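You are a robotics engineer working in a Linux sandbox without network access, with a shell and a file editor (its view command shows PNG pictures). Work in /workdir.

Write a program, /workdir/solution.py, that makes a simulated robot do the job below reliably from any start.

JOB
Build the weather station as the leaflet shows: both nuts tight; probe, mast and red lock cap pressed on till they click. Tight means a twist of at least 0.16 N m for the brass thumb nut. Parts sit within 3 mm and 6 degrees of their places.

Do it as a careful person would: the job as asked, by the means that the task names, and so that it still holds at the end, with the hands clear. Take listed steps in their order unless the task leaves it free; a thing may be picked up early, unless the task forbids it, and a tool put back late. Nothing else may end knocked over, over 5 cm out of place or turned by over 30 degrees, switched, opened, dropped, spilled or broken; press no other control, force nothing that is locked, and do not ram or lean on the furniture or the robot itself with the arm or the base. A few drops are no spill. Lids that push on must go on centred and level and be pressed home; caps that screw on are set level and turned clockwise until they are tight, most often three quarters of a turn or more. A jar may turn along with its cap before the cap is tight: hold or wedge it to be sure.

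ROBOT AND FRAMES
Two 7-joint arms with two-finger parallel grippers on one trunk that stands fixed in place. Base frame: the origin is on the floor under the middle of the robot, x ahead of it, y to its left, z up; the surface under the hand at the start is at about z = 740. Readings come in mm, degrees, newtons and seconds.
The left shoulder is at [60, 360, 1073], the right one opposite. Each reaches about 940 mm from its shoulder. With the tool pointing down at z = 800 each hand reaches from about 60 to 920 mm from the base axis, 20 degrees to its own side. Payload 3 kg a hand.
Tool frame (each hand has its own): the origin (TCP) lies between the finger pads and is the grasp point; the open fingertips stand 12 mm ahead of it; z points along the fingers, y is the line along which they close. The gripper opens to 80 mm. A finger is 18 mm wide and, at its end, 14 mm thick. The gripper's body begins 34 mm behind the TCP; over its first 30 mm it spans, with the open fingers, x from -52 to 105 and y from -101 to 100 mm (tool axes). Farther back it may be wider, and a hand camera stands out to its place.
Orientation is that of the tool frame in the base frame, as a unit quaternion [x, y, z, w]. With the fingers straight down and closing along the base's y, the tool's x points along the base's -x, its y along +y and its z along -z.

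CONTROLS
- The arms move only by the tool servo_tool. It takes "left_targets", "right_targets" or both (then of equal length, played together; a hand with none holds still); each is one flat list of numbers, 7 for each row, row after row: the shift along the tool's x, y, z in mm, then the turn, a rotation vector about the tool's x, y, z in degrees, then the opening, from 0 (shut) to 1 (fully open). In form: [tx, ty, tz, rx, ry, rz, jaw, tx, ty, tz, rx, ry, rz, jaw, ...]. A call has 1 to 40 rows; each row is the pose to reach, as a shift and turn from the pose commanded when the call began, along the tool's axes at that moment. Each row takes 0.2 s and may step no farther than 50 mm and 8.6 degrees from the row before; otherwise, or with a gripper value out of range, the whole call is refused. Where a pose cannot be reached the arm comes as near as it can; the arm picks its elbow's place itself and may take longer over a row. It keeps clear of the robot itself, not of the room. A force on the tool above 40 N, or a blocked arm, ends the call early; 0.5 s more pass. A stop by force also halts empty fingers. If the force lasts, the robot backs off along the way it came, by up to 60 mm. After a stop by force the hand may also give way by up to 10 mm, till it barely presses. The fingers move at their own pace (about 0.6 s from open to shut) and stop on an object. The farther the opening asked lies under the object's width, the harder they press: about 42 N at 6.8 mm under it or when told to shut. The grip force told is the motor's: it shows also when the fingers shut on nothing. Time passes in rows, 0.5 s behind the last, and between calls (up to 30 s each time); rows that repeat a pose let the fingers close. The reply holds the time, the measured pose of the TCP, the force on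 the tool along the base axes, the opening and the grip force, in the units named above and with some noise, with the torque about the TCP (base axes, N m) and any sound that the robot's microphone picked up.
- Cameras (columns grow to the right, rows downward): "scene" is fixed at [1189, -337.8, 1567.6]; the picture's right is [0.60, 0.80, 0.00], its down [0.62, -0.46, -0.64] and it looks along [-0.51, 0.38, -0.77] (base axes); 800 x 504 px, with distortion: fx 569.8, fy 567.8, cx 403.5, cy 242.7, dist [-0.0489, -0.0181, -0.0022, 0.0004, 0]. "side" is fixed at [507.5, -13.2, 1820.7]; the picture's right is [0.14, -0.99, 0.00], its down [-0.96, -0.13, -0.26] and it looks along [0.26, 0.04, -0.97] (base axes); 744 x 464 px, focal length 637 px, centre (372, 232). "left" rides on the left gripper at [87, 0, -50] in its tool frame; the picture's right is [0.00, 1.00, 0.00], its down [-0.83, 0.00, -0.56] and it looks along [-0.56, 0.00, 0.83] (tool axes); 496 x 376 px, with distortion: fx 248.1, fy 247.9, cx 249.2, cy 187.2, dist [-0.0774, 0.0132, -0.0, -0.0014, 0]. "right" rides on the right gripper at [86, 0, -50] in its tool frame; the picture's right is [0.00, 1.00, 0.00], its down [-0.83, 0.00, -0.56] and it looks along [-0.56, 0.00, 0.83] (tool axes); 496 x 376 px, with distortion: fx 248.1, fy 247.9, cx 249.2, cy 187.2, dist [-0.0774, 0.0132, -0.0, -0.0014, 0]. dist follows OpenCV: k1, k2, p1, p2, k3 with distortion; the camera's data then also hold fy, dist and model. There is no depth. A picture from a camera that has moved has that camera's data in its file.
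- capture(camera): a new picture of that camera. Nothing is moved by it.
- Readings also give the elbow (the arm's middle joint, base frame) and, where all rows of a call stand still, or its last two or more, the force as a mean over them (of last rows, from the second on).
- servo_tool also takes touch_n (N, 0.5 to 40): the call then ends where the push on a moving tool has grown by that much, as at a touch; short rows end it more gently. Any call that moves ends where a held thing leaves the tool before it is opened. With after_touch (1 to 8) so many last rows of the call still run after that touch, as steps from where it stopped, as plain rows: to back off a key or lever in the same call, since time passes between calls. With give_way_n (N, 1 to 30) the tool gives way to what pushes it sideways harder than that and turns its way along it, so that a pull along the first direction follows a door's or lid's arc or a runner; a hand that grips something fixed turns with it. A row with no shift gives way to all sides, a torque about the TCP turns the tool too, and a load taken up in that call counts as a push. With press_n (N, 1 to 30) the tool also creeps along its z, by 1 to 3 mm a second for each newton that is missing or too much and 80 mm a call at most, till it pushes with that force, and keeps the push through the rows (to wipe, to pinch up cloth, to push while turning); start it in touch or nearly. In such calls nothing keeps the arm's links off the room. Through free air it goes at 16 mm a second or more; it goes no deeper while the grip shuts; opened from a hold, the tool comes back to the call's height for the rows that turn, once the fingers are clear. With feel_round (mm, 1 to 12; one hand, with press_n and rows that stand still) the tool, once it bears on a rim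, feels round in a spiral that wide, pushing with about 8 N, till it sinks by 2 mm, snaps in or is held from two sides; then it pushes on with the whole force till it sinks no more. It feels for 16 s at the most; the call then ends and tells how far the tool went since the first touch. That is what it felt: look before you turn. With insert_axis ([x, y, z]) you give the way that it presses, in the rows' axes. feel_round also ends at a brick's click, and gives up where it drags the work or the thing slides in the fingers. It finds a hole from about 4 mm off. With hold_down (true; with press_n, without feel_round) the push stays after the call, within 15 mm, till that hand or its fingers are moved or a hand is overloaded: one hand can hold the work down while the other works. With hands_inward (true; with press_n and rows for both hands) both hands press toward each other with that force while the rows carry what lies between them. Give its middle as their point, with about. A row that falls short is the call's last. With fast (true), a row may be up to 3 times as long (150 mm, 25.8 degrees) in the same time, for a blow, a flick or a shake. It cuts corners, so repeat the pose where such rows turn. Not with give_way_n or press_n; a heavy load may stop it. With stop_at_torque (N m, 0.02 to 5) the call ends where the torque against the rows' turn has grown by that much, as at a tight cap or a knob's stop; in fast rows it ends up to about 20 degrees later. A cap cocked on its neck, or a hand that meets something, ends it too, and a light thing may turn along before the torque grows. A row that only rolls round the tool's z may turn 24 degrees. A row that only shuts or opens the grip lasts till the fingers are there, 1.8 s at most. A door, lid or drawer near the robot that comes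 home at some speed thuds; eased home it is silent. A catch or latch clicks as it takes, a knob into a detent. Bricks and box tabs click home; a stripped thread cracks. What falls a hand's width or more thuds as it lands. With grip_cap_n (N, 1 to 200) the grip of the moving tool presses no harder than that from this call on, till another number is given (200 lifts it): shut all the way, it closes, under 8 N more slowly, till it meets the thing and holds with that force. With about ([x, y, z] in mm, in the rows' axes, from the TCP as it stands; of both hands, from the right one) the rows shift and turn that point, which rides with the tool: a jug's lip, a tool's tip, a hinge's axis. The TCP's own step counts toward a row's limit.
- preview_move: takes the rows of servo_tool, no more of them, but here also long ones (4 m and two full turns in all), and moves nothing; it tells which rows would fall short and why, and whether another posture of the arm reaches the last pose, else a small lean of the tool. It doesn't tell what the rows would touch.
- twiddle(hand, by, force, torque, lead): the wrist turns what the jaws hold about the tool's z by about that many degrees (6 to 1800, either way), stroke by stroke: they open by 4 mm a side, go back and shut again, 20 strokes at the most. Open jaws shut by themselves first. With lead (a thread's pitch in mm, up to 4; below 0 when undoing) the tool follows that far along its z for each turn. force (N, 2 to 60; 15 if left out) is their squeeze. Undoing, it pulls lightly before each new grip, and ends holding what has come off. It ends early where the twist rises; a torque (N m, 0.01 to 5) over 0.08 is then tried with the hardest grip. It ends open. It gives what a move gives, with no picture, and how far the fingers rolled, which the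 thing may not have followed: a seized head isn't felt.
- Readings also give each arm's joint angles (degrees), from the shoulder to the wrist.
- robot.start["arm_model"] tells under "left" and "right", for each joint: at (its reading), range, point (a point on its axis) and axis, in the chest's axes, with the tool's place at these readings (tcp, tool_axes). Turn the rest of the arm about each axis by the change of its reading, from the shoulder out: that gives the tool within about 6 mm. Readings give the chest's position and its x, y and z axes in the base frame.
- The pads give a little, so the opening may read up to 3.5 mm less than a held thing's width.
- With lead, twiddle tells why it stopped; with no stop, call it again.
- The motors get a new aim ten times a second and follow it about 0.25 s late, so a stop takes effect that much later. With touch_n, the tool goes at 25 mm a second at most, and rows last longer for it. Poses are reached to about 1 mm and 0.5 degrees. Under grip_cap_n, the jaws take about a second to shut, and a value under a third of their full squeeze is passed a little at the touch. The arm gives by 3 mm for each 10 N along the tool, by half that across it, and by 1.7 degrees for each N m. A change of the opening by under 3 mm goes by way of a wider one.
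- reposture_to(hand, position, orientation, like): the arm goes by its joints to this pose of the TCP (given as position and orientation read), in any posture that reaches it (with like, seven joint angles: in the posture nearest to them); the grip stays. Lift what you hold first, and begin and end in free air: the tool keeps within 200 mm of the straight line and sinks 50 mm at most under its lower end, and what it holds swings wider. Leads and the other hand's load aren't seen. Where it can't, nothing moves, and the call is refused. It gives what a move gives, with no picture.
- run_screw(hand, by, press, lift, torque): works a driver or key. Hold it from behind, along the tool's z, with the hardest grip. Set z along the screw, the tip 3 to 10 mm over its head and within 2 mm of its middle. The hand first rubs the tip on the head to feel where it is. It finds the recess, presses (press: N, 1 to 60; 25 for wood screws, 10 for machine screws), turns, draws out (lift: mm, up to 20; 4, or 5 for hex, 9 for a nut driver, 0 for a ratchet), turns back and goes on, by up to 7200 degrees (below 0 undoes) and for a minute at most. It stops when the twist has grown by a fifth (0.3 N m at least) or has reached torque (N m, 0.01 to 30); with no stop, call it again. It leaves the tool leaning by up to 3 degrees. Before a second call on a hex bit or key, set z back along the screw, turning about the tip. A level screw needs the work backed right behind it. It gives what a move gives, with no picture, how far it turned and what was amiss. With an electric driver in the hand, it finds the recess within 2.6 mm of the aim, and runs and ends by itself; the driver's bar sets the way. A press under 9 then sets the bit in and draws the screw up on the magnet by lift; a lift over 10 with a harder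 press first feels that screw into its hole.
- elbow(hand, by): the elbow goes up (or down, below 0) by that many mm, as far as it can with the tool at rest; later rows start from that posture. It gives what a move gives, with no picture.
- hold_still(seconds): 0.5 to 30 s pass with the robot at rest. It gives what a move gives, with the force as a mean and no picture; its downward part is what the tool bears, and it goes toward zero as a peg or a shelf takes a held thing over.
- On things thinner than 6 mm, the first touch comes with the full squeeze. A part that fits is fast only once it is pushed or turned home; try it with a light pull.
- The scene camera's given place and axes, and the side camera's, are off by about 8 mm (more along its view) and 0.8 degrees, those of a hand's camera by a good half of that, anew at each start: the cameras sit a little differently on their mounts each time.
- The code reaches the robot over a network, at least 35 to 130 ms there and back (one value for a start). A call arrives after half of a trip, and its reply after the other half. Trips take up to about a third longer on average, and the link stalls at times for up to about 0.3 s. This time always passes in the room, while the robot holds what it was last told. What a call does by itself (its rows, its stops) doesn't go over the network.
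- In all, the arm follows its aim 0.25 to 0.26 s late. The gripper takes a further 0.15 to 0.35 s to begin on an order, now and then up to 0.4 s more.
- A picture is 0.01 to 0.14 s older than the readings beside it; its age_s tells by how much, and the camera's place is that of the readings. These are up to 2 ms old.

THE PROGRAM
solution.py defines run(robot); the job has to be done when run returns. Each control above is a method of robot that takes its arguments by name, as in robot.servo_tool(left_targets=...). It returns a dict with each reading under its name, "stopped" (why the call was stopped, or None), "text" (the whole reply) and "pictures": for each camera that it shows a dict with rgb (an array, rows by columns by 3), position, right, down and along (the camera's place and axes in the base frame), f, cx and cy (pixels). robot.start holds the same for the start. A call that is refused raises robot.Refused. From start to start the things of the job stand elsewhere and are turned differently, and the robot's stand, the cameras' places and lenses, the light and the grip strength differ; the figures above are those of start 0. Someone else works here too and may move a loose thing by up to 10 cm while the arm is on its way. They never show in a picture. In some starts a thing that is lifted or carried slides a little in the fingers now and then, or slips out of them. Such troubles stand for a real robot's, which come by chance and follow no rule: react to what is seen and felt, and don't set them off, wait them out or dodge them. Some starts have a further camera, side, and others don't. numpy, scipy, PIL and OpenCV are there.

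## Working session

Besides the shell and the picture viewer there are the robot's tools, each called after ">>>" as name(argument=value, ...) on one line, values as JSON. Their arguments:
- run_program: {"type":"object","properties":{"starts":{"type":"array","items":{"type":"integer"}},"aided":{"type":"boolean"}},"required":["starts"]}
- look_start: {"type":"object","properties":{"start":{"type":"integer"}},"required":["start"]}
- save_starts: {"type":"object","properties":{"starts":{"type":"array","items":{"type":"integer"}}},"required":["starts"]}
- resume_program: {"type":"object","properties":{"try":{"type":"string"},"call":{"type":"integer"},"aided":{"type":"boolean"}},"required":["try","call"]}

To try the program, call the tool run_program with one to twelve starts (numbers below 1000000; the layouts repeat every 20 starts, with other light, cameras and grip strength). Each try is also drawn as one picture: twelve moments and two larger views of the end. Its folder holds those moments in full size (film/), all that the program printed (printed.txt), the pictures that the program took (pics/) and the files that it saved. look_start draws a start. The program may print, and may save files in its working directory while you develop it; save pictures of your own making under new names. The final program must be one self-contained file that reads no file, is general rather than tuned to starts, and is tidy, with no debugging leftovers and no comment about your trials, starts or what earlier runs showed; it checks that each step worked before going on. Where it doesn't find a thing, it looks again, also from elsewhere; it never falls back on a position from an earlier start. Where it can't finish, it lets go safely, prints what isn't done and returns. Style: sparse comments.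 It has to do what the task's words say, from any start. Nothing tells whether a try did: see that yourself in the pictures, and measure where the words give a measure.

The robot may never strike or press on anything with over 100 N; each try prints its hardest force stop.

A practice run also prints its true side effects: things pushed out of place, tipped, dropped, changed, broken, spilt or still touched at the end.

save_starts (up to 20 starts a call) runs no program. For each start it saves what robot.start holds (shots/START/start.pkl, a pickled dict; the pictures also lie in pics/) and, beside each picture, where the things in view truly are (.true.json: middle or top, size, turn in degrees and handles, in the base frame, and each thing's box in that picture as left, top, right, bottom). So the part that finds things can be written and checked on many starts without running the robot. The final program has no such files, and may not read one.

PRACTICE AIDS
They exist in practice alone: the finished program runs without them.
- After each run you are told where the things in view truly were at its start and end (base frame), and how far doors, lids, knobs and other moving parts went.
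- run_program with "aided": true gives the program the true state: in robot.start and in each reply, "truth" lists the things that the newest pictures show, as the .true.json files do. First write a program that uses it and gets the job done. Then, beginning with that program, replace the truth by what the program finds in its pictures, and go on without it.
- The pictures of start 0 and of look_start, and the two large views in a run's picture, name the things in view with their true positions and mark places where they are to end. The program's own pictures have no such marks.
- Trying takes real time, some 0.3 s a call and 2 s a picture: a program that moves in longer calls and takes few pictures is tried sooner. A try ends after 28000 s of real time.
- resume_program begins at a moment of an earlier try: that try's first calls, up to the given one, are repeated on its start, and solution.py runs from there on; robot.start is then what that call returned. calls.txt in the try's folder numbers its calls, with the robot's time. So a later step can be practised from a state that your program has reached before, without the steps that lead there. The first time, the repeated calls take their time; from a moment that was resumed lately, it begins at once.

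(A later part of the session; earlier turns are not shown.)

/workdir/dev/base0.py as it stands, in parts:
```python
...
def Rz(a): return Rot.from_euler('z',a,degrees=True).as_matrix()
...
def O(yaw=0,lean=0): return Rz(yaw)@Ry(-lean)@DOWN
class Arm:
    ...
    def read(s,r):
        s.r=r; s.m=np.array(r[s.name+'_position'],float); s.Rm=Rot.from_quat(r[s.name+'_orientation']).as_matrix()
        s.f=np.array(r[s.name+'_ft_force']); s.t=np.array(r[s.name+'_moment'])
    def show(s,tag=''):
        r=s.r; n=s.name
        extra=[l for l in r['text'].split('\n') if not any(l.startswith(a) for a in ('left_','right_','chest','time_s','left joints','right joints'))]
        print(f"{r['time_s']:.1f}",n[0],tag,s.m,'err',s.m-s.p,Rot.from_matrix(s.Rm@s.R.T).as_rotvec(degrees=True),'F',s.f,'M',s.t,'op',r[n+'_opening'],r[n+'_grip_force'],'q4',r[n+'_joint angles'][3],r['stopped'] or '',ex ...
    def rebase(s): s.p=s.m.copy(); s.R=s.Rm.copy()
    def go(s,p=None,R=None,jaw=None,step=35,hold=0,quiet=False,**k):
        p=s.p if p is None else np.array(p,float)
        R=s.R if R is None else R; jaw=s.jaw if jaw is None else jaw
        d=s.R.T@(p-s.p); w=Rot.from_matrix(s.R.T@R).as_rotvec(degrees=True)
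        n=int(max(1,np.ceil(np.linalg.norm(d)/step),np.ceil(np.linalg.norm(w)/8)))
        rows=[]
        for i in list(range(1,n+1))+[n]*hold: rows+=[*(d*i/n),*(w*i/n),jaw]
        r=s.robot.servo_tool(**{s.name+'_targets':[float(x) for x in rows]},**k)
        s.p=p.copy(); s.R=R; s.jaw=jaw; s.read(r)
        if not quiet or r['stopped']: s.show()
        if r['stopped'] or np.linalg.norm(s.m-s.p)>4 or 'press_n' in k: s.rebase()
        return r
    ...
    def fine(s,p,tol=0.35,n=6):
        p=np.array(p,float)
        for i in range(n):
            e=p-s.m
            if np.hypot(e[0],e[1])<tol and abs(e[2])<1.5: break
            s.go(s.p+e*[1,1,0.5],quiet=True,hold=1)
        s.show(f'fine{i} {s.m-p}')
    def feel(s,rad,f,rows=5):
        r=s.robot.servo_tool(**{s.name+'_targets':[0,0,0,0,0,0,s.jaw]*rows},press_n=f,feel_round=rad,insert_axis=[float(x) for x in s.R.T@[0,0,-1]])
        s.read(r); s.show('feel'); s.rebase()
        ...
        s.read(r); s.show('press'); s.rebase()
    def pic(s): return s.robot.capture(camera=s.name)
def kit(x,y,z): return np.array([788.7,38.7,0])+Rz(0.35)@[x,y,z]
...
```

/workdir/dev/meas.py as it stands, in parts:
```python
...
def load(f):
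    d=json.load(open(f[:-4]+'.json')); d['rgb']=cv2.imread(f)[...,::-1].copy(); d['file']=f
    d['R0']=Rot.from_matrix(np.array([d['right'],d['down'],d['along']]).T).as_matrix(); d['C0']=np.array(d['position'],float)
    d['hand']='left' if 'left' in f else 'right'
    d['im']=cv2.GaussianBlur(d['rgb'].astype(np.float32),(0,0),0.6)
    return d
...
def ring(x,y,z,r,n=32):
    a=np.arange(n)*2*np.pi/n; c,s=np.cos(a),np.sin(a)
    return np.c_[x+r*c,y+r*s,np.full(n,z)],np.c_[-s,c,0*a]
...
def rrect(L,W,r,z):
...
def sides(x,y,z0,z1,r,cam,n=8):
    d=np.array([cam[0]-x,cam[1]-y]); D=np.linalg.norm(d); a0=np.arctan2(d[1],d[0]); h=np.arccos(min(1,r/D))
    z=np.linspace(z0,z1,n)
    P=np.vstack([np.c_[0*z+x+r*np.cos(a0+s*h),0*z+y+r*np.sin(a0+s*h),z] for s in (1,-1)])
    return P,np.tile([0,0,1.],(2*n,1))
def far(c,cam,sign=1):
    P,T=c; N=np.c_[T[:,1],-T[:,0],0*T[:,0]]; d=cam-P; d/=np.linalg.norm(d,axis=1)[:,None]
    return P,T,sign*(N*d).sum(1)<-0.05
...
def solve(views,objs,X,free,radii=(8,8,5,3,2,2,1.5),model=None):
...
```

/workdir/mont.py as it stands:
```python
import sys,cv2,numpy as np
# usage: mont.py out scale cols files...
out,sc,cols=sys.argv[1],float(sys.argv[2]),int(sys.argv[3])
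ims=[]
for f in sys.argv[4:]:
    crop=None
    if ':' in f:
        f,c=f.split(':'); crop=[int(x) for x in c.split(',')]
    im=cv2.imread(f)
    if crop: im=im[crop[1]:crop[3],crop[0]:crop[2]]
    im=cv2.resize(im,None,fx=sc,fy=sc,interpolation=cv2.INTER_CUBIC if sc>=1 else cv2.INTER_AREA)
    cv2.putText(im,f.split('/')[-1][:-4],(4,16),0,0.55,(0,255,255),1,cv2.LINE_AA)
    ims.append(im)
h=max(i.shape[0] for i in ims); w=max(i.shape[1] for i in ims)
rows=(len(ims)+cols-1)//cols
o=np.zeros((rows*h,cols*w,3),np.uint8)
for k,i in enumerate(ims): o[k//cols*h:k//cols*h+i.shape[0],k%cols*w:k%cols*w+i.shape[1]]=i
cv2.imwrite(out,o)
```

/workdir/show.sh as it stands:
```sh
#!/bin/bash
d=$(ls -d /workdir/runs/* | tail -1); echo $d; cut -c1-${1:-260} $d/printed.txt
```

>>> run_program(starts=[0])

```text
start 0: the program ran to its end; ended at 42 s after 38 calls; force stops 0; side effects: wx probe is still touched; picture: runs/006_start0/film.png
truly, at the start (base frame, mm): station foot middle [789.0, 39.0, 818.0], turned -90.0 degrees; louvre plate middle [668.0, 213.0, 757.0], turned -90.0 degrees; louvre plate middle [758.0, 214.0, 757.0], turned -90.0 degrees; louvre plate middle [848.0, 214.0, 757.0], turned -90.0 degrees; louvre plate middle [667.0, 378.0, 757.0], turned -90.0 degrees; louvre plate middle [757.0, 379.0, 757.0], turned -90.0 degrees; shield roof middle [847.0, 379.0, 755.0], turned -90.0 degrees; rotor bearing middle [765.0, -86.0, 758.0], turned -90.0 degrees; rotor hub middle [761.0, -161.0, 755.0], turned -90.0 degrees; wind cup middle [679.0, -291.0, 773.0], turned -90.0 degrees; wind cup middle [764.0, -291.0, 773.0], turned -90.0 degrees; wind cup middle [849.0, -290.0, 773.0], turned -90.0 degrees; humidity probe middle [845.0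, -86.0, 779.0], turned -90.0 degrees; brass thumb nut middle [669.0, 73.0, 755.0], turned -90.0 degrees; brass thumb nut middle [669.0, 3.0, 755.0], turned -90.0 degrees; rotor mast middle [845.0, -151.0, 791.0], turned -90.0 degrees
truly, at the end (base frame, mm): station foot middle [759.0, 61.0, 818.0], turned -91.0 degrees; louvre plate middle [668.0, 213.0, 757.0], turned -90.0 degrees; louvre plate middle [758.0, 214.0, 757.0], turned -90.0 degrees; louvre plate middle [848.0, 214.0, 757.0], turned -90.0 degrees; louvre plate middle [667.0, 378.0, 757.0], turned -90.0 degrees; louvre plate middle [757.0, 379.0, 757.0], turned -90.0 degrees; shield roof middle [847.0, 379.0, 755.0], turned -90.0 degrees; rotor bearing middle [765.0, -86.0, 758.0], turned -90.0 degrees; rotor hub middle [761.0, -161.0, 755.0], turned -90.0 degrees; wind cup middle [679.0, -291.0, 773.0], turned -90.0 degrees; wind cup middle [764.0, -291.0, 773.0], turned -90.0 degrees; wind cup middle [849.0, -290.0, 773.0], turned -90.0 degrees; humidity probe middle [845.0, -86.0, 887.0], turned -90.0 degrees; brass thumb nut middle [669.0, 73.0, 755.0], turned -90.0 degrees; brass thumb nut middle [669.0, 3.0, 755.0], turned -90.0 degrees; rotor mast middle [845.0, -151.0, 791.0], turned -90.0 degrees
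F [ 0.5 -0.5  0.6] M [0.03 0.01 0.04] op 28.4 0.0 q4 59.1  
10.1 l fine5 [-0.34  0.5   0.1 ] [788.1  81.2 866.1] err [-0.5   0.61 -0.25] [-0.11 -0.11  0.  ] F [ 0.3 -0.1  0. ] M [-0.02  0.   -0.03] op 28.4 0.0 q4 59.0  
11.3 l  [788.  81. 866.] err [-0.6   0.41 -0.35] [ 0.   -0.11  0.  ] F [ 0.3 -0.8 -0.5] M [ 0.17 -0.26  0.01] op 5.4 42.1 q4 59.0  
12.5 l  [788.   81.5 872.9] err [-0.6   0.91 -5.45] [0.8 0.  0. ] F [ -0.5   0.9 -11.1] M [0.51 0.   0.03] op 5.4 42.1 q4 58.4  
13.9 l  [758.  100.8 877.5] err [ 0.  -0.7  4.6] [-0.46  0.11  0.  ] F [  0.1   1.1 -11.8] M [0.49 0.   0.  ] op 5.4 42.5 q4 74.9  
15.5 l  [757.7 101.9 866.8] err [-0.3  1.1  1.3] [-0.46  0.11  0.  ] F [-0.3  1.3 -8.1] M [ 0.32 -0.07 -0.02] op 5.4 42.1 q4 75.3  
16.8 l  [758.3 100.5 865.9] err [ 0.3 -0.3  0.4] [-0.57  0.   -0.11] F [ 0.7 -0.7  0.1] M [-0.03  0.    0.01] op 27.9 0.1 q4 74.9  
17.8 l  [757.5 101.6 911. ] err [-0.5  0.8  0.5] [-0.46  0.11 -0.11] F [ 0.2  0.5 -0.4] M [-0.02  0.    0.01] op 27.9 0.0 q4 74.7  
19.4 l  [749.1  59.8 915.8] err [-0.9 -0.2  0.8] [-0.34  0.11  0.  ] F [ 0.4 -0.3  0.1] M [-0.03 -0.04 -0.01] op 79.9 0.1 q4 71.4  
22.5 l  [745.   69.9 916.8] err [ 0.  -0.1  1.8] [-0.38 -0.15 -0.05] F [0.  0.  0.3] M [-0.01  0.03  0.  ] op 79.9 0.0 q4 74.6  
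24.8 l  [601.5 302.3 949.8] err [ 1.5  2.3 -0.2] [-0.45 -0.24 -0.05] F [-0.4 -0.8 -0.1] M [ 0.01 -0.01  0.  ] op 79.9 0.0 q4 127.2  
26.8 r  [ 700.1 -140.   931.4] err [0.1 0.  1.4] [-0.18 -0.01 -0.15] F [-0.1 -0.5  0.5] M [ 0.06 -0.05  0.02] op 31.7 0.1 q4 119.0  
28.4 r  [839.2 -86.2 898.2] err [-1.29  0.25  1.2 ] [-0.09  0.36 -0.11] F [-0.7  0.6  0.9] M [-0.01 -0.03  0.04] op 31.7 0.1 q4 81.3  
29.8 r  [839.3 -85.6 826.6] err [-1.19  0.85 -0.4 ] [-0.07  0.   -0.11] F [-0.4 -0.3 -0.1] M [-0.03  0.02  0.01] op 31.7 0.0 q4 77.2  
31.1 r  [839.7 -86.2 802.7] err [-0.79  0.25  0.7 ] [ 0.04  0.01 -0.08] F [ 0.5  0.2 -0.3] M [-0.04 -0.01  0.  ] op 31.7 0.1 q4 75.1  
37.2 r fine5 [-0.29  0.25  0.  ] [840.2 -86.2 802. ] err [-0.15  0.44 -0.05] [-0.07  0.   -0.11] F [-0.8  0.5  0.5] M [-0.05 -0.03  0.04] op 31.7 0.1 q4 75.0  
38.5 r  [840.2 -86.1 802. ] err [-0.15  0.54 -0.05] [ 0.04  0.01 -0.08] F [-0.2 -0.4  0.3] M [-0.01  0.    0.02] op 13.9 42.0 q4 75.0  
40.2 r  [840.5 -86.2 827.2] err [0.15 0.44 0.15] [ 0.03  0.12 -0.07] F [0.4 0.5 0.2] M [0.02 0.01 0.  ] op 13.9 41.8 q4 77.1  
41.9 r  [840.  -86.5 910.2] err [-0.49 -0.05 -1.8 ] [ 0.03  0.12 -0.07] F [ 1.2 -0.1  0.5] M [-0.01 -0.06 -0.01] op 13.9 42.2 q4 81.8
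```

```bash
cd /workdir; P=runs/006_start0/pics; python3 mont.py /tmp/a.png 1 3 $(ls $P/*right.png | tail -5) $(ls $P/*left.png | tail -2|head -1); tail -5 runs/006_start0/calls.txt
```

```text
34 40.2 s servo_tool
35 40.3 s capture
36 41.9 s servo_tool
37 42.0 s capture
38 42.1 s capture
```

View /tmp/a.png

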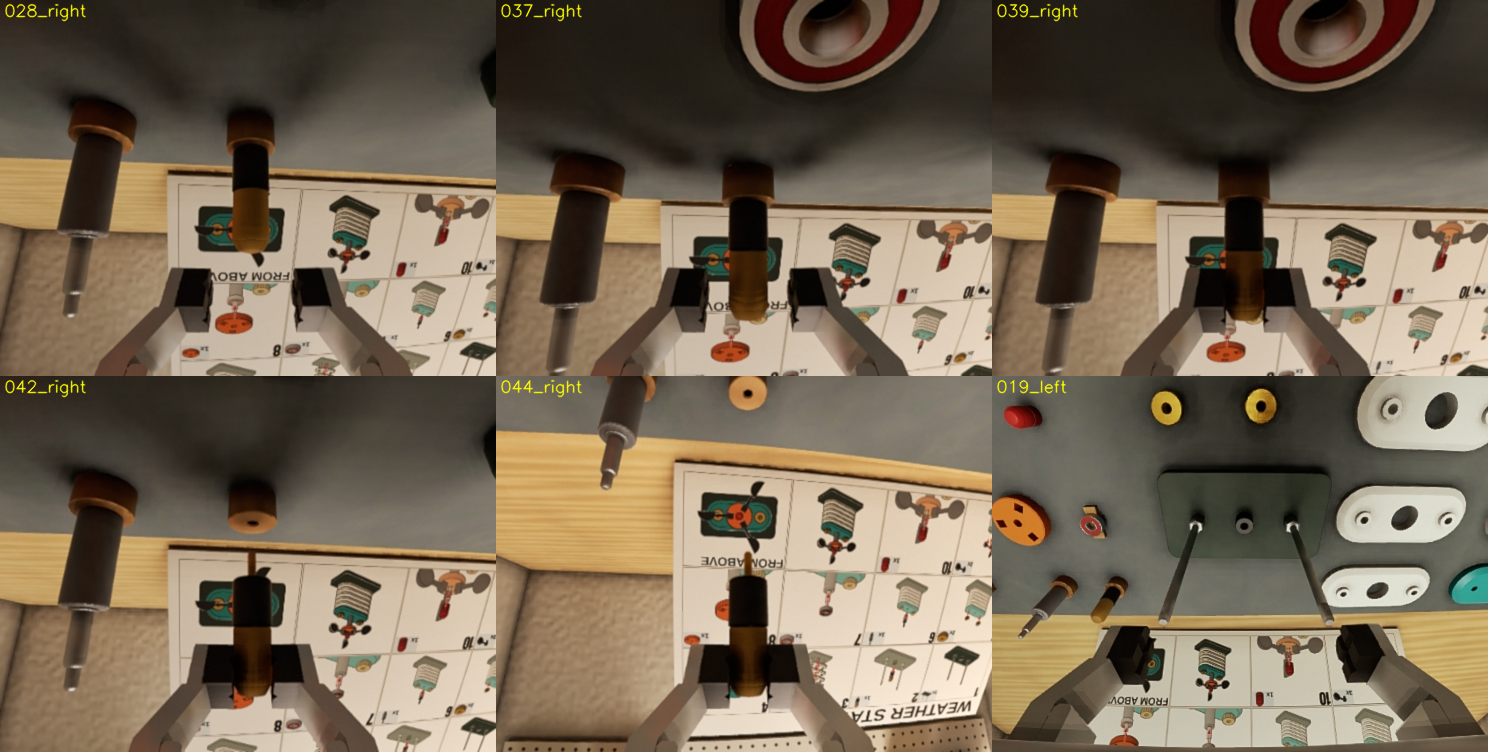

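```bash
cd /workdir/dev; cat > m3.py <<'E'
from meas import *
X=pickle.load(open('X.pkl','rb'))
d=sys.argv[1]; V=[load(f'../runs/{d}/pics/{n}.png') for n in sys.argv[5:]]
X.update({'foot.x':float(sys.argv[2]),'foot.y':float(sys.argv[3]),'foot.a':float(sys.argv[4])})
def model(k,X,cam): return [rrect(148.6,84.4,9.6,14),ring(0,0,27.7,3.,12),far(ring(0,0,27.7,8.,16),cam)]+[sides(s*42,0,35,120,2.9,cam) for s in (1,-1)]
for vs in [V]+[[v] for v in V]:
    solve(vs,['foot'],X,['foot.x','foot.y','foot.a'],(5,4,3,2,1.5),model); print([round(X['foot.'+c],2) for c in 'xya'])
E
ls ../runs/006_start0/pics/*left.png; python3 m3.py 006_start0 759 61 -91 019_left 021_left; grep -n . ../runs/006_start0/calls.txt | sed -n 14,20p
```

```text
../runs/006_start0/pics/000_left.png
../runs/006_start0/pics/019_left.png
../runs/006_start0/pics/022_left.png
14:14 17.8 s servo_tool
15:15 19.4 s servo_tool
16:16 19.5 s capture
17:17 22.5 s servo_tool
18:18 22.6 s capture
19:19 24.8 s servo_tool
20:20 26.8 s servo_toolTraceback (most recent call last):
  File "/workdir/dev/m3.py", line 3, in <module>
    d=sys.argv[1]; V=[load(f'../runs/{d}/pics/{n}.png') for n in sys.argv[5:]]
                      ~~~~^^^^^^^^^^^^^^^^^^^^^^^^^^^^^
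  File "/workdir/dev/meas.py", line 6, in load
    d=json.load(open(f[:-4]+'.json')); d['rgb']=cv2.imread(f)[...,::-1].copy(); d['file']=f
                ~~~~^^^^^^^^^^^^^^^^
FileNotFoundError: [Errno 2] No such file or directory: '../runs/006_start0/pics/021_left.json'
```

```bash
cd /workdir/dev; python3 m3.py 006_start0 759 61 -91 019_left 022_left
```

```text
n 201 median 0.2785636436562499
[np.float64(758.91), np.float64(60.09), np.float64(-90.75)]
n 111 median 0.32328946499618905
[np.float64(758.74), np.float64(59.95), np.float64(-90.62)]
n 92 median 0.24738319384914903
[np.float64(758.99), np.float64(60.21), np.float64(-90.73)]
```

```bash
cd /workdir; cat >> dev/base0.py <<'E'
def st(x,y,z): return np.array([758.95,60.4,0])+Rz(-0.7)@[x,y,z]
E
cat > dev/exp5.py <<'E'
def plate(L,x,y,k,roof=False):
    g=kit(x,y,761.8); Q=O(-90+0.35)
    L.go([L.p[0],max(L.p[1],215),L.p[2]]); L.go([g[0],g[1],850],Q,jaw=1); L.go(g+25*Z,hold=2); L.pic(); L.go(g+2*Z,step=10); L.fine(g,0.6,3); L.go(None,jaw=0)
    m=L.m.copy(); print('grasp off',m-g)
    L.go(L.p+145*Z,hold=2); L.pic()
    t=st(0,0,903.5)+(m-g)*[0,1,1]
    L.go(t+5*Z,O(-90.7)); L.fine(t); L.pic()
    L.go(L.p-10*Z,step=1,touch_n=3)
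    if L.m[2]>t[2]-6: L.pic(); L.feel(3,10)
    L.go([L.p[0],L.p[1],max(847,777+17*k+12.5)],step=5,touch_n=8); L.pic()
    L.go(None,jaw=0.9,hold=2); L.pic(); L.go([L.p[0],L.p[1],915]); L.pic()
def run(robot):
    L=Arm(robot,'left'); R=Arm(robot,'right'); R.jaw=0; L.jaw=1
    Q=O(-0.7,38); t=st(-4.2,0,831)
    R.go([700,-40,960],Q); R.go(t+[-30,0,110]); R.go(t+[-10,0,30],hold=2); R.pic(); R.go(t,step=8); R.fine(t); R.pic()
    R.go(R.p-10*Z,step=1,touch_n=3); R.pic()
    R.feel(3,20); R.pic()
    R.go(R.p+3*Z,step=0.5,touch_n=4)
    R.go(None,jaw=0.4); R.go(R.p+[-40,0,50],hold=2); R.pic(); R.go([650,-100,980]); R.go([550,-300,980],O(0))
    plate(L,-120,175,0)
    plate(L,-30,175,1)
E
cat dev/base0.py dev/exp5.py > solution.py
```

```text
(no output)
```

>>> resume_program(try="runs/006_start0", call=36)

```text
start 0: the program ran to its end; ended at 128 s after 70 calls; force stops 0; side effects: none; picture: runs/007_start0/film.png
truly, at the start (base frame, mm): station foot middle [789.0, 39.0, 818.0], turned -90.0 degrees; louvre plate middle [668.0, 213.0, 757.0], turned -90.0 degrees; louvre plate middle [758.0, 214.0, 757.0], turned -90.0 degrees; louvre plate middle [848.0, 214.0, 757.0], turned -90.0 degrees; louvre plate middle [667.0, 378.0, 757.0], turned -90.0 degrees; louvre plate middle [757.0, 379.0, 757.0], turned -90.0 degrees; shield roof middle [847.0, 379.0, 755.0], turned -90.0 degrees; rotor bearing middle [765.0, -86.0, 758.0], turned -90.0 degrees; rotor hub middle [761.0, -161.0, 755.0], turned -90.0 degrees; wind cup middle [679.0, -291.0, 773.0], turned -90.0 degrees; wind cup middle [764.0, -291.0, 773.0], turned -90.0 degrees; wind cup middle [849.0, -290.0, 773.0], turned -90.0 degrees; humidity probe middle [845.0,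 -86.0, 779.0], turned -90.0 degrees; brass thumb nut middle [669.0, 73.0, 755.0], turned -90.0 degrees; brass thumb nut middle [669.0, 3.0, 755.0], turned -90.0 degrees; rotor mast middle [845.0, -151.0, 791.0], turned -90.0 degrees
truly, at the end (base frame, mm): station foot middle [759.0, 61.0, 818.0], turned -90.0 degrees; louvre plate middle [760.0, 61.0, 787.0], turned -91.0 degrees; louvre plate middle [760.0, 61.0, 804.0], turned -91.0 degrees; louvre plate middle [848.0, 214.0, 757.0], turned -90.0 degrees; louvre plate middle [667.0, 378.0, 757.0], turned -90.0 degrees; louvre plate middle [757.0, 379.0, 757.0], turned -90.0 degrees; shield roof middle [847.0, 379.0, 755.0], turned -90.0 degrees; rotor bearing middle [765.0, -86.0, 758.0], turned -90.0 degrees; rotor hub middle [761.0, -161.0, 755.0], turned -90.0 degrees; wind cup middle [679.0, -291.0, 773.0], turned -90.0 degrees; wind cup middle [764.0, -291.0, 773.0], turned -90.0 degrees; wind cup middle [849.0, -290.0, 773.0], turned -90.0 degrees; humidity probe middle [759.0, 61.0, 793.0], turned -98.0 degrees; brass thumb nut middle [669.0, 73.0, 755.0], turned -90.0 degrees; brass thumb nut middle [669.0, 3.0, 755.0], turned -90.0 degrees; rotor mast middle [846.0, -151.0, 791.0], turned -90.0 degrees
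t hand): it sank and bears again, or is held from two sides; the commanded pose is now the measured one ['the left tool went since the first touch: [1.1, 0.7, -49.1]', 'stopped in row 5 (left hand): it sank and bears again, or is held from two sides; the commanded pose is now the measured one']
97.7 l  [758.9  61.  847.5] err [-0.9  0.5  0.5] [-0.    0.    0.16] F [ 1.3  1.  -0.9] M [-0.03  0.    0.04] op 56.8 41.3 q4 69.7  
99.4 l  [758.9  60.9 847.1] err [-0.9  0.4  0.1] [-0.    0.    0.16] F [-0.1  0.2  0.6] M [ 0.01 -0.01  0.  ] op 71.9 0.1 q4 69.7  
100.5 l  [759.3  59.4 914.2] err [-0.5 -1.1 -0.8] [-0.    0.    0.16] F [-0.1 -0.1 -1.2] M [ 0.05  0.   -0.02] op 71.9 0.0 q4 68.8  
102.3 l  [758.9 213.2 915.8] err [-0.9 -1.8  0.8] [-0.08 -0.08  0.  ] F [ 0.6 -0.9  0.3] M [ 0.01  0.01 -0.01] op 71.9 0.0 q4 86.0  
103.3 l  [756.9 213.  852.1] err [-0.73 -0.51  2.1 ] [ 0.08 -0.08 -0.19] F [0.5 0.7 0.8] M [ 0.02 -0.04 -0.01] op 79.8 0.0 q4 86.2  
104.7 l  [757.3 213.2 787.7] err [-0.33 -0.31  0.9 ] [ 0.08 -0.08 -0.19] F [ 0.7 -0.5 -0.1] M [ 0.    0.05 -0.01] op 79.8 0.1 q4 84.5  
106.0 l  [758.  213.3 763.9] err [ 0.37 -0.21  0.1 ] [ 0.08 -0.08 -0.19] F [ 0.  -0.1 -0.5] M [-0.03  0.02 -0.03] op 79.8 0.1 q4 83.1  
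108.0 l fine2 [-0.33 -0.21  0.3 ] [757.3 213.3 762.1] err [-0.49 -0.54  0.2 ] [ 0.08 -0.08 -0.19] F [0.3 0.3 0. ] M [ 0.03  0.04 -0.02] op 79.8 0.1 q4 83.3  
109.8 l  [757.3 213.3 762.3] err [-0.49 -0.54  0.4 ] [ 0.08 -0.08 -0.19] F [ 0.7  0.  -0.1] M [-0.01  0.01 -0.02] op 56.8 41.7 q4 83.3  
grasp off [-0.33 -0.21  0.5 ]
111.8 l  [758.4 214.5 906.4] err [ 0.61  0.66 -0.5 ] [ 0.08 -0.08 -0.19] F [ 0.3  0.2 -0.7] M [0.01 0.   0.02] op 56.8 42.1 q4 85.6  
113.7 l  [759.   61.8 908.7] err [ 0.05  1.61 -0.3 ] [ 0.08  0.08 -0.11] F [ 0.3  0.1 -0.7] M [0.03 0.01 0.01] op 56.8 42.1 q4 67.6  
119.7 l fine5 [0.05 0.91 0.9 ] [759.   61.1 904.9] err [0.75 0.19 0.75] [0.08 0.08 0.05] F [ 0.1 -0.9  0.4] M [0.   0.05 0.  ] op 56.8 41.5 q4 67.7  
122.4 l  [758.5  60.7 894.8] err [ 0.25 -0.21  0.65] [ 0.08 -0.08  0.05] F [1.9 0.7 0.4] M [-0.01 -0.04  0.01] op 56.8 42.2 q4 68.1  
125.0 l  [758.7  61.  847. ] err [0.45 0.09 0.  ] [0.08 0.08 0.05] F [ 0.8  0.6 -0.2] M [-0.02  0.    0.04] op 56.8 42.1 q4 68.0  
126.8 l  [758.7  61.  847.2] err [0.45 0.09 0.2 ] [0.08 0.08 0.05] F [-0.1  0.  -0.5] M [0.   0.   0.02] op 71.9 0.0 q4 68.0  
127.9 l  [758.7  62.1 914.9] err [ 0.45  1.19 -0.1 ] [0.08 0.08 0.05] F [ 0.3  0.2 -0.2] M [-0.01 -0.04  0.01] op 71.9 0.2 q4 67.6
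```

```bash
cd /workdir; ./show.sh 420 | sed 's/stopped in row \([0-9]*\) ([a-z]* hand): the force on the tool changed by as much as was asked.*/TOUCH \1/'
```

```text
/workdir/runs/007_start0
45.4 r  [699.8 -39.9 960.5] err [-0.2  0.1  0.5] [-0.1   0.19  0.3 ] F [ 0.3 -0.2 -0.1] M [-0.02 -0.04  0.  ] op 13.8 42.1 q4 109.2  
46.8 r  [723.7  61.6 942. ] err [-1.05  1.15  1.  ] [0.19 0.08 0.16] F [-0.9  0.3  0.7] M [0.03 0.   0.01] op 13.8 42.3 q4 90.1  
48.4 r  [744.7  61.2 863. ] err [-0.05  0.75  2.  ] [0.19 0.08 0.16] F [-0.7 -0.1 -0.5] M [ 0.01 -0.03 -0.03] op 13.8 42.3 q4 83.0  
49.9 r  [755.   59.7 832.9] err [ 0.25 -0.75  1.9 ] [0.19 0.08 0.16] F [ 0.3 -0.8  0.1] M [ 0.02 -0.03  0.02] op 13.8 42.1 q4 79.0  
52.0 r fine2 [ 0.05 -0.25  0.1 ] [754.8  60.2 831.1] err [-0.45 -0.45  1.55] [0.19 0.08 0.16] F [-1.7  0.2 -0.2] M [-0.01 -0.01  0.  ] op 13.8 42.0 q4 78.7  
54.2 r  [755.5  60.6 825.7] err [ 0.25 -0.05  6.15] [0.3  0.29 0.2 ] F [-2.1  0.1 -0.2] M [0.01 0.11 0.03] op 13.8 41.9 q4 78.1 TOUCH 8
58.5 r feel [754.1  61.1 815.2] err [ -1.4   0.5 -10.5] [-0.41 -1.7   0.1 ] F [0.5 0.  0. ] M [-0.01 -0.02  0.  ] op 13.8 42.1 q4 78.0 stopped in row 5 (right hand): it sank and bears again, or is held from two sides; the commanded pose is now the measured one ['the right tool went since the first touch: [-1.2, 0.5, -5.4]', 'heard: snap', 'stopped in row 5 (right hand): it sank and bears again, or is held from two si
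60.4 r  [754.1  61.1 815.2] err [ 0.  0. -3.] [0. 0. 0.] F [-0.2  0.5 -2.3] M [-0.02  0.03  0.01] op 13.8 41.9 q4 78.0  
61.4 r  [754.6  61.3 816.9] err [ 0.5  0.2 -1.3] [0. 0. 0.] F [-0.3  0.  -0.5] M [ 0.01 -0.02  0.01] op 31.8 0.0 q4 78.0  
62.8 r  [714.5  61.1 867.1] err [ 0.4  0.  -1.1] [0. 0. 0.] F [ 0.4 -0.3  0.1] M [-0.03 -0.04 -0.01] op 31.8 0.0 q4 90.8  
64.9 r  [ 649.1 -101.6  979.7] err [-0.9 -1.6 -0.3] [0. 0. 0.] F [-0.7 -0.2  0.5] M [0.   0.01 0.01] op 31.8 0.1 q4 124.4  
67.0 r  [ 549.1 -300.   979.3] err [-0.9  0.  -0.7] [ 0.34 -0.23  0.  ] F [-0.4 -0.1 -0.5] M [ 0.01 -0.02 -0.01] op 31.8 0.0 q4 136.1  
68.6 l  [601.4 301.5 950.4] err [-0.8  0.7 -0.2] [0. 0. 0.] F [ 1.1  1.  -0.2] M [ 0.   -0.02  0.  ] op 80.0 0.0 q4 127.1  
70.2 l  [667.7 213.9 848.6] err [ 0.07  0.94 -1.4 ] [-0.    0.32 -0.03] F [-0.7 -0.3 -0.8] M [ 0.   -0.01 -0.01] op 80.0 0.1 q4 109.9  
71.6 l  [667.5 214.  786.1] err [-0.13  1.04 -0.7 ] [-0.    0.16  0.05] F [ 0.3  0.  -1. ] M [ 0.02  0.03 -0.01] op 80.0 0.1 q4 108.5  
73.0 l  [667.4 212.3 763.3] err [-0.23 -0.66 -0.5 ] [-0.08  0.08  0.14] F [-0.1 -0.4 -1.1] M [ 0.04  0.02 -0.02] op 80.0 0.1 q4 107.4  
75.0 l fine2 [ 0.27 -0.06  1.3 ] [667.9 212.9 763.1] err [-0.1   0.61  0.05] [-0.    0.16  0.14] F [-0.5 -0.2  0.3] M [ 0.02  0.01 -0.02] op 80.0 0.1 q4 107.4  
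76.7 l  [667.8 212.9 763. ] err [-0.2   0.61 -0.05] [-0.    0.16  0.14] F [ 0.9 -0.2 -1.2] M [0. 0. 0.] op 56.8 42.2 q4 107.4  
grasp off [ 0.17 -0.06  1.2 ]
78.7 l  [667.4 212.9 907.4] err [-0.6   0.61 -0.65] [0.   0.   0.05] F [ 0.   1.2 -0.2] M [-0.02  0.   -0.02] op 56.8 41.6 q4 110.0  
80.7 l  [761.7  62.5 909.4] err [ 2.75  2.16 -0.3 ] [ 0.08 -0.24  0.05] F [ 0.3 -0.9 -0.5] M [ 0.   -0.04 -0.01] op 56.8 41.4 q4 67.0  
86.7 l fine5 [ 0.45 -0.34 -0.2 ] [759.4  60.  904.5] err [-0.15  1.35 -0.1 ] [-0.   -0.16  0.05] F [ 0.4 -0.5 -1.3] M [ 0.01 -0.02 -0.01] op 56.8 41.8 q4 67.7  
88.5 l  [758.5  59.5 901.4] err [-1.05  0.85  6.8 ] [-0.   -0.16  0.05] F [-0.1  1.3 -0.2] M [-0.01  0.01 -0.07] op 56.8 42.8 q4 67.9 TOUCH 6
96.7 l feel [759.8  60.5 841.3] err [  1.3   1.  -60.1] [-1.7  -0.23 -0.16] F [0.1 0.2 0.9] M [-0.07 -0.01  0.01] op 56.8 41.7 q4 69.2 stopped in row 5 (left hand): it sank and bears again, or is held from two sides; the commanded pose is now the measured one ['the left tool went since the first touch: [1.1, 0.7, -49.1]', 'stopped in row 5 (left hand): it sank and bears again, or is held from two sides; the commanded
97.7 l  [758.9  61.  847.5] err [-0.9  0.5  0.5] [-0.    0.    0.16] F [ 1.3  1.  -0.9] M [-0.03  0.    0.04] op 56.8 41.3 q4 69.7  
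99.4 l  [758.9  60.9 847.1] err [-0.9  0.4  0.1] [-0.    0.    0.16] F [-0.1  0.2  0.6] M [ 0.01 -0.01  0.  ] op 71.9 0.1 q4 69.7  
100.5 l  [759.3  59.4 914.2] err [-0.5 -1.1 -0.8] [-0.    0.    0.16] F [-0.1 -0.1 -1.2] M [ 0.05  0.   -0.02] op 71.9 0.0 q4 68.8  
102.3 l  [758.9 213.2 915.8] err [-0.9 -1.8  0.8] [-0.08 -0.08  0.  ] F [ 0.6 -0.9  0.3] M [ 0.01  0.01 -0.01] op 71.9 0.0 q4 86.0  
103.3 l  [756.9 213.  852.1] err [-0.73 -0.51  2.1 ] [ 0.08 -0.08 -0.19] F [0.5 0.7 0.8] M [ 0.02 -0.04 -0.01] op 79.8 0.0 q4 86.2  
104.7 l  [757.3 213.2 787.7] err [-0.33 -0.31  0.9 ] [ 0.08 -0.08 -0.19] F [ 0.7 -0.5 -0.1] M [ 0.    0.05 -0.01] op 79.8 0.1 q4 84.5  
106.0 l  [758.  213.3 763.9] err [ 0.37 -0.21  0.1 ] [ 0.08 -0.08 -0.19] F [ 0.  -0.1 -0.5] M [-0.03  0.02 -0.03] op 79.8 0.1 q4 83.1  
108.0 l fine2 [-0.33 -0.21  0.3 ] [757.3 213.3 762.1] err [-0.49 -0.54  0.2 ] [ 0.08 -0.08 -0.19] F [0.3 0.3 0. ] M [ 0.03  0.04 -0.02] op 79.8 0.1 q4 83.3  
109.8 l  [757.3 213.3 762.3] err [-0.49 -0.54  0.4 ] [ 0.08 -0.08 -0.19] F [ 0.7  0.  -0.1] M [-0.01  0.01 -0.02] op 56.8 41.7 q4 83.3  
grasp off [-0.33 -0.21  0.5 ]
111.8 l  [758.4 214.5 906.4] err [ 0.61  0.66 -0.5 ] [ 0.08 -0.08 -0.19] F [ 0.3  0.2 -0.7] M [0.01 0.   0.02] op 56.8 42.1 q4 85.6  
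113.7 l  [759.   61.8 908.7] err [ 0.05  1.61 -0.3 ] [ 0.08  0.08 -0.11] F [ 0.3  0.1 -0.7] M [0.03 0.01 0.01] op 56.8 42.1 q4 67.6  
119.7 l fine5 [0.05 0.91 0.9 ] [759.   61.1 904.9] err [0.75 0.19 0.75] [0.08 0.08 0.05] F [ 0.1 -0.9  0.4] M [0.   0.05 0.  ] op 56.8 41.5 q4 67.7  
122.4 l  [758.5  60.7 894.8] err [ 0.25 -0.21  0.65] [ 0.08 -0.08  0.05] F [1.9 0.7 0.4] M [-0.01 -0.04  0.01] op 56.8 42.2 q4 68.1  
125.0 l  [758.7  61.  847. ] err [0.45 0.09 0.  ] [0.08 0.08 0.05] F [ 0.8  0.6 -0.2] M [-0.02  0.    0.04] op 56.8 42.1 q4 68.0  
126.8 l  [758.7  61.  847.2] err [0.45 0.09 0.2 ] [0.08 0.08 0.05] F [-0.1  0.  -0.5] M [0.   0.   0.02] op 71.9 0.0 q4 68.0  
127.9 l  [758.7  62.1 914.9] err [ 0.45  1.19 -0.1 ] [0.08 0.08 0.05] F [ 0.3  0.2 -0.2] M [-0.01 -0.04  0.01] op 71.9 0.2 q4 67.6  
```

```bash
cd /workdir; python3 - <<'E'
s=open('dev/base0.py').read()
s=s.replace("""r['stopped'] or '',extra or '')""","""[e[:60].replace('stopped in row ','#') if 'stopped in row' in e else e for e in extra] or '')""")
s=s.replace("    def pic(s):","""    def rows(s,pts,**k):
        rows=[]
        for p in pts: rows+=[*(s.R.T@(p-s.p)),0,0,0,s.jaw]
        r=s.robot.servo_tool(**{s.name+'_targets':[float(x) for x in rows]},**k); s.p=np.array(pts[-1]); s.read(r); s.show('rows')
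        if r['stopped']: s.p=s.m.copy()
    def wiggle(s,t,zc):
        for rad in (0.7,1.2,1.8,2.4):
            c=np.array([t[0],t[1],zc-1.5])
            s.rows([c+rad*np.array([np.cos(a),np.sin(a),0]) for a in np.arange(8)*np.pi/4]+[c,c,c])
            s.rows([c-2*Z]*3)
            if s.f[2]<3: return True
    def pic(s):""")
s=s.replace("if r['stopped'] or np.linalg.norm(s.m-s.p)>4 or 'press_n' in k: s.rebase()","if r['stopped'] or 'press_n' in k: s.p=s.m.copy()")
open('dev/base0.py','w').write(s)
E
cat > dev/exp6.py <<'E'
def plate(L,x,y,k,off):
    g=kit(x,y,761.8); Q=O(-90+0.35)
    if x>0 and y<200: Q=O(-90+.35,12); g[2]+=1.6
    L.go([L.p[0],max(L.p[1],215),L.p[2]],quiet=True); L.go([g[0],g[1],850],Q,jaw=1); L.go(g+25*Z,hold=2,quiet=True); L.pic(); L.go(g+2*Z,step=10,quiet=True); L.fine(g,0.6,3); L.go(None,jaw=0)
    m=L.m.copy()
    L.go(L.p+145*Z,hold=2,quiet=True)
    t=st(0,0,888+m[2]-749)+(m-g)*[0,1,0]
    L.go(t+8*Z,Rz(-1.05)@Q,hold=2); L.pic(); L.go(t+2*Z+off,hold=1)
    L.go(L.p-8*Z,step=1,touch_n=4)
    if L.m[2]>t[2]-4: L.wiggle(t,L.m[2])
    L.go([t[0],t[1],max(847 if Q[2,2]<-.99 else 850,778+17*k+m[2]-749-1)],step=5,touch_n=6); L.pic()
    L.go(None,jaw=0.9,hold=2); L.go([L.p[0],L.p[1],915],hold=2); L.pic()
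def run(robot):
    L=Arm(robot,'left'); R=Arm(robot,'right'); L.jaw=1
    plate(L,-120,340,2,[1.3,0,0])
    plate(L,-30,340,3,[0,1.5,0])
    plate(L,60,175,4,[0,0,0])
    plate(L,60,340,5,[-1,-1,0])
    L.go([660,75,930],O(0),jaw=0.55)
    g=kit(-120,35,762)
    L.go(g+25*Z,hold=2); L.pic(); L.go(g+2*Z,step=10); L.fine(g,0.5,3); L.go(None,jaw=0); m=L.m.copy()
    L.go(L.p+160*Z,hold=2); L.pic()
    t=st(0,42,888+m[2]-749)+(m-g)*[1,0,0]
    L.go(t+15*Z,hold=2); L.pic(); L.go(t+2*Z); L.fine(t+2*Z,0.5,3); L.go(L.p-14*Z,step=1,touch_n=4); L.pic()
    L.feel(2,6); L.pic()
E
cat dev/base0.py dev/exp6.py > solution.py; tail -2 runs/007_start0/calls.txt
```

```text
105 127.9 s servo_tool
106 128.0 s capture
```

>>> resume_program(try="runs/007_start0", call=106)

```text
start 0: the program ran to its end; ended at 245 s after 89 calls; force stops 0; side effects: wx nut0 is still touched; picture: runs/008_start0/film.png
truly, at the start (base frame, mm): station foot middle [789.0, 39.0, 818.0], turned -90.0 degrees; louvre plate middle [668.0, 213.0, 757.0], turned -90.0 degrees; louvre plate middle [758.0, 214.0, 757.0], turned -90.0 degrees; louvre plate middle [848.0, 214.0, 757.0], turned -90.0 degrees; louvre plate middle [667.0, 378.0, 757.0], turned -90.0 degrees; louvre plate middle [757.0, 379.0, 757.0], turned -90.0 degrees; shield roof middle [847.0, 379.0, 755.0], turned -90.0 degrees; rotor bearing middle [765.0, -86.0, 758.0], turned -90.0 degrees; rotor hub middle [761.0, -161.0, 755.0], turned -90.0 degrees; wind cup middle [679.0, -291.0, 773.0], turned -90.0 degrees; wind cup middle [764.0, -291.0, 773.0], turned -90.0 degrees; wind cup middle [849.0, -290.0, 773.0], turned -90.0 degrees; humidity probe middle [845.0, -86.0, 779.0], turned -90.0 degrees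; brass thumb nut middle [669.0, 73.0, 755.0], turned -90.0 degrees; brass thumb nut middle [669.0, 3.0, 755.0], turned -90.0 degrees; rotor mast middle [845.0, -151.0, 791.0], turned -90.0 degrees
truly, at the end (base frame, mm): station foot middle [759.0, 61.0, 818.0], turned -90.0 degrees; louvre plate middle [759.0, 61.0, 787.0], turned -91.0 degrees; louvre plate middle [759.0, 62.0, 804.0], turned -90.0 degrees; louvre plate middle [759.0, 62.0, 855.0], turned -91.0 degrees; louvre plate middle [759.0, 62.0, 821.0], turned -90.0 degrees; louvre plate middle [759.0, 61.0, 838.0], turned -91.0 degrees; shield roof middle [760.0, 61.0, 870.0], turned -90.0 degrees; rotor bearing middle [765.0, -86.0, 758.0], turned -90.0 degrees; rotor hub middle [761.0, -161.0, 755.0], turned -90.0 degrees; wind cup middle [679.0, -291.0, 773.0], turned -90.0 degrees; wind cup middle [764.0, -291.0, 773.0], turned -90.0 degrees; wind cup middle [849.0, -290.0, 773.0], turned -90.0 degrees; brass thumb nut middle [760.0, 103.0, 888.0], turned -90.0 degrees; brass thumb nut middle [669.0, 3.0, 755.0], turned -90.0 degrees; rotor mast middle [846.0, -151.0, 791.0], turned -90.0 degrees; lock cap middle [670.0, -112.0, 761.0], turned -90.0 degrees
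-0.07 -0.01 -0.02] op 57.6 42.0 q4 68.3 ['#5 (left hand): the force on the tool changed ']
217.8 l rows [759.5  59.6 899.3] err [ 0.55 -0.44  0.  ] [ 0.16 -0.    0.05] F [-0.7 -0.2 -0.1] M [ 0.02  0.   -0.01] op 57.6 42.2 q4 67.5 
219.0 l rows [759.5  59.5 896.9] err [ 0.55 -0.54 -0.4 ] [ 0.16 -0.    0.05] F [ 0.  -1.2 -0.5] M [-0.02  0.03  0.02] op 57.6 41.8 q4 67.5 
220.5 l  [759.5  59.4 889.6] err [ 0.55 -0.64 14.5 ] [ 0.16 -0.    0.05] F [ 0.2 -0.2  0.4] M [-0.03 -0.01  0.01] op 57.6 42.4 q4 67.6 ['#4 (left hand): the force on the tool changed ']
222.4 l  [759.5  59.4 889.5] err [ 0.   0.  -0.1] [ 0.16 -0.    0.05] F [-0.5  0.1  0.1] M [ 0.04  0.03 -0.01] op 71.7 0.1 q4 67.6 
223.6 l  [759.3  60.4 914.8] err [-0.2  1.  -0.2] [ 0.16 -0.    0.05] F [-0.6  0.9  0. ] M [ 0.    0.   -0.01] op 71.7 0.1 q4 67.3 
226.7 l  [660.4  75.9 930.3] err [0.4 0.9 0.3] [0.34 0.   0.23] F [-0.2  0.4  0.3] M [-0.01 -0.02 -0.02] op 43.5 0.0 q4 99.6 
228.7 l  [668.9  75.8 786.9] err [ 0.41  2.83 -0.1 ] [ 0.11 -0.11  0.  ] F [-0.6 -1.4  0. ] M [-0.02  0.01 -0.01] op 43.5 0.1 q4 97.0 
230.1 l  [668.4  74.5 764. ] err [-0.09  1.53  0.  ] [ 0.11 -0.11  0.  ] F [-0.5 -0.1 -0.7] M [0.02 0.03 0.04] op 43.5 0.1 q4 96.0 
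231.1 l fine1 [0.21 0.33 1.1 ] [668.7  73.3 763.1] err [0.12 1.87 0.1 ] [ 0.11 -0.11  0.  ] F [-0.6 -0.4  0.1] M [0.04 0.01 0.01] op 43.5 0.0 q4 95.8 
232.8 l  [668.7  73.3 763. ] err [0.12 1.87 0.  ] [ 0.11 -0.11  0.  ] F [ 0.4  0.6 -0.9] M [-0.03  0.04 -0.02] op 22.0 42.1 q4 95.8 
234.8 l  [668.3  71.7 922. ] err [-0.28  0.27 -1.  ] [ 0.11 -0.11  0.  ] F [ 1.2  0.3 -1. ] M [ 0.01 -0.02  0.  ] op 22.0 42.1 q4 97.5 
236.5 l  [758.7 103.6 915.9] err [-0.97  1.2  -1.1 ] [ 0.11 -0.11 -0.11] F [-1.1 -0.2 -0.4] M [ 0.01 -0.03 -0.01] op 22.0 41.8 q4 74.6 
237.4 l  [759.2 103.  904. ] err [-0.47  0.6   0.  ] [ 0.11 -0.11  0.  ] F [ 0.1  0.4 -0.1] M [-0.02  0.02  0.  ] op 22.0 41.7 q4 74.8 
238.5 l fine1 [ 0.13  0.1  -0.2 ] [759.8 102.5 903.8] err [-0.35  0.71 -0.2 ] [ 0.11 -0.11  0.  ] F [ 0.  -0.2 -0.7] M [0.03 0.   0.  ] op 22.0 42.0 q4 74.4 
240.0 l  [760.1 102.4 902.6] err [-0.05  0.61 12.6 ] [ 0.11 -0.11  0.  ] F [ 0.4 -0.2  0.2] M [-0.01  0.02  0.02] op 22.0 42.3 q4 74.3 ['#5 (left hand): the force on the tool changed ']
244.4 l feel [759.4 103.5 896.1] err [-0.7  1.1 -6.5] [ 0.11 -0.11  0.  ] F [ 0.8 -0.4  0.4] M [-0.04 -0.06 -0.01] op 22.0 42.4 q4 74.8 ['the left tool went since the first touch: [-0.8, 0.9, -6.7]', '#5 (left hand): it sank and bears again, or is']
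```

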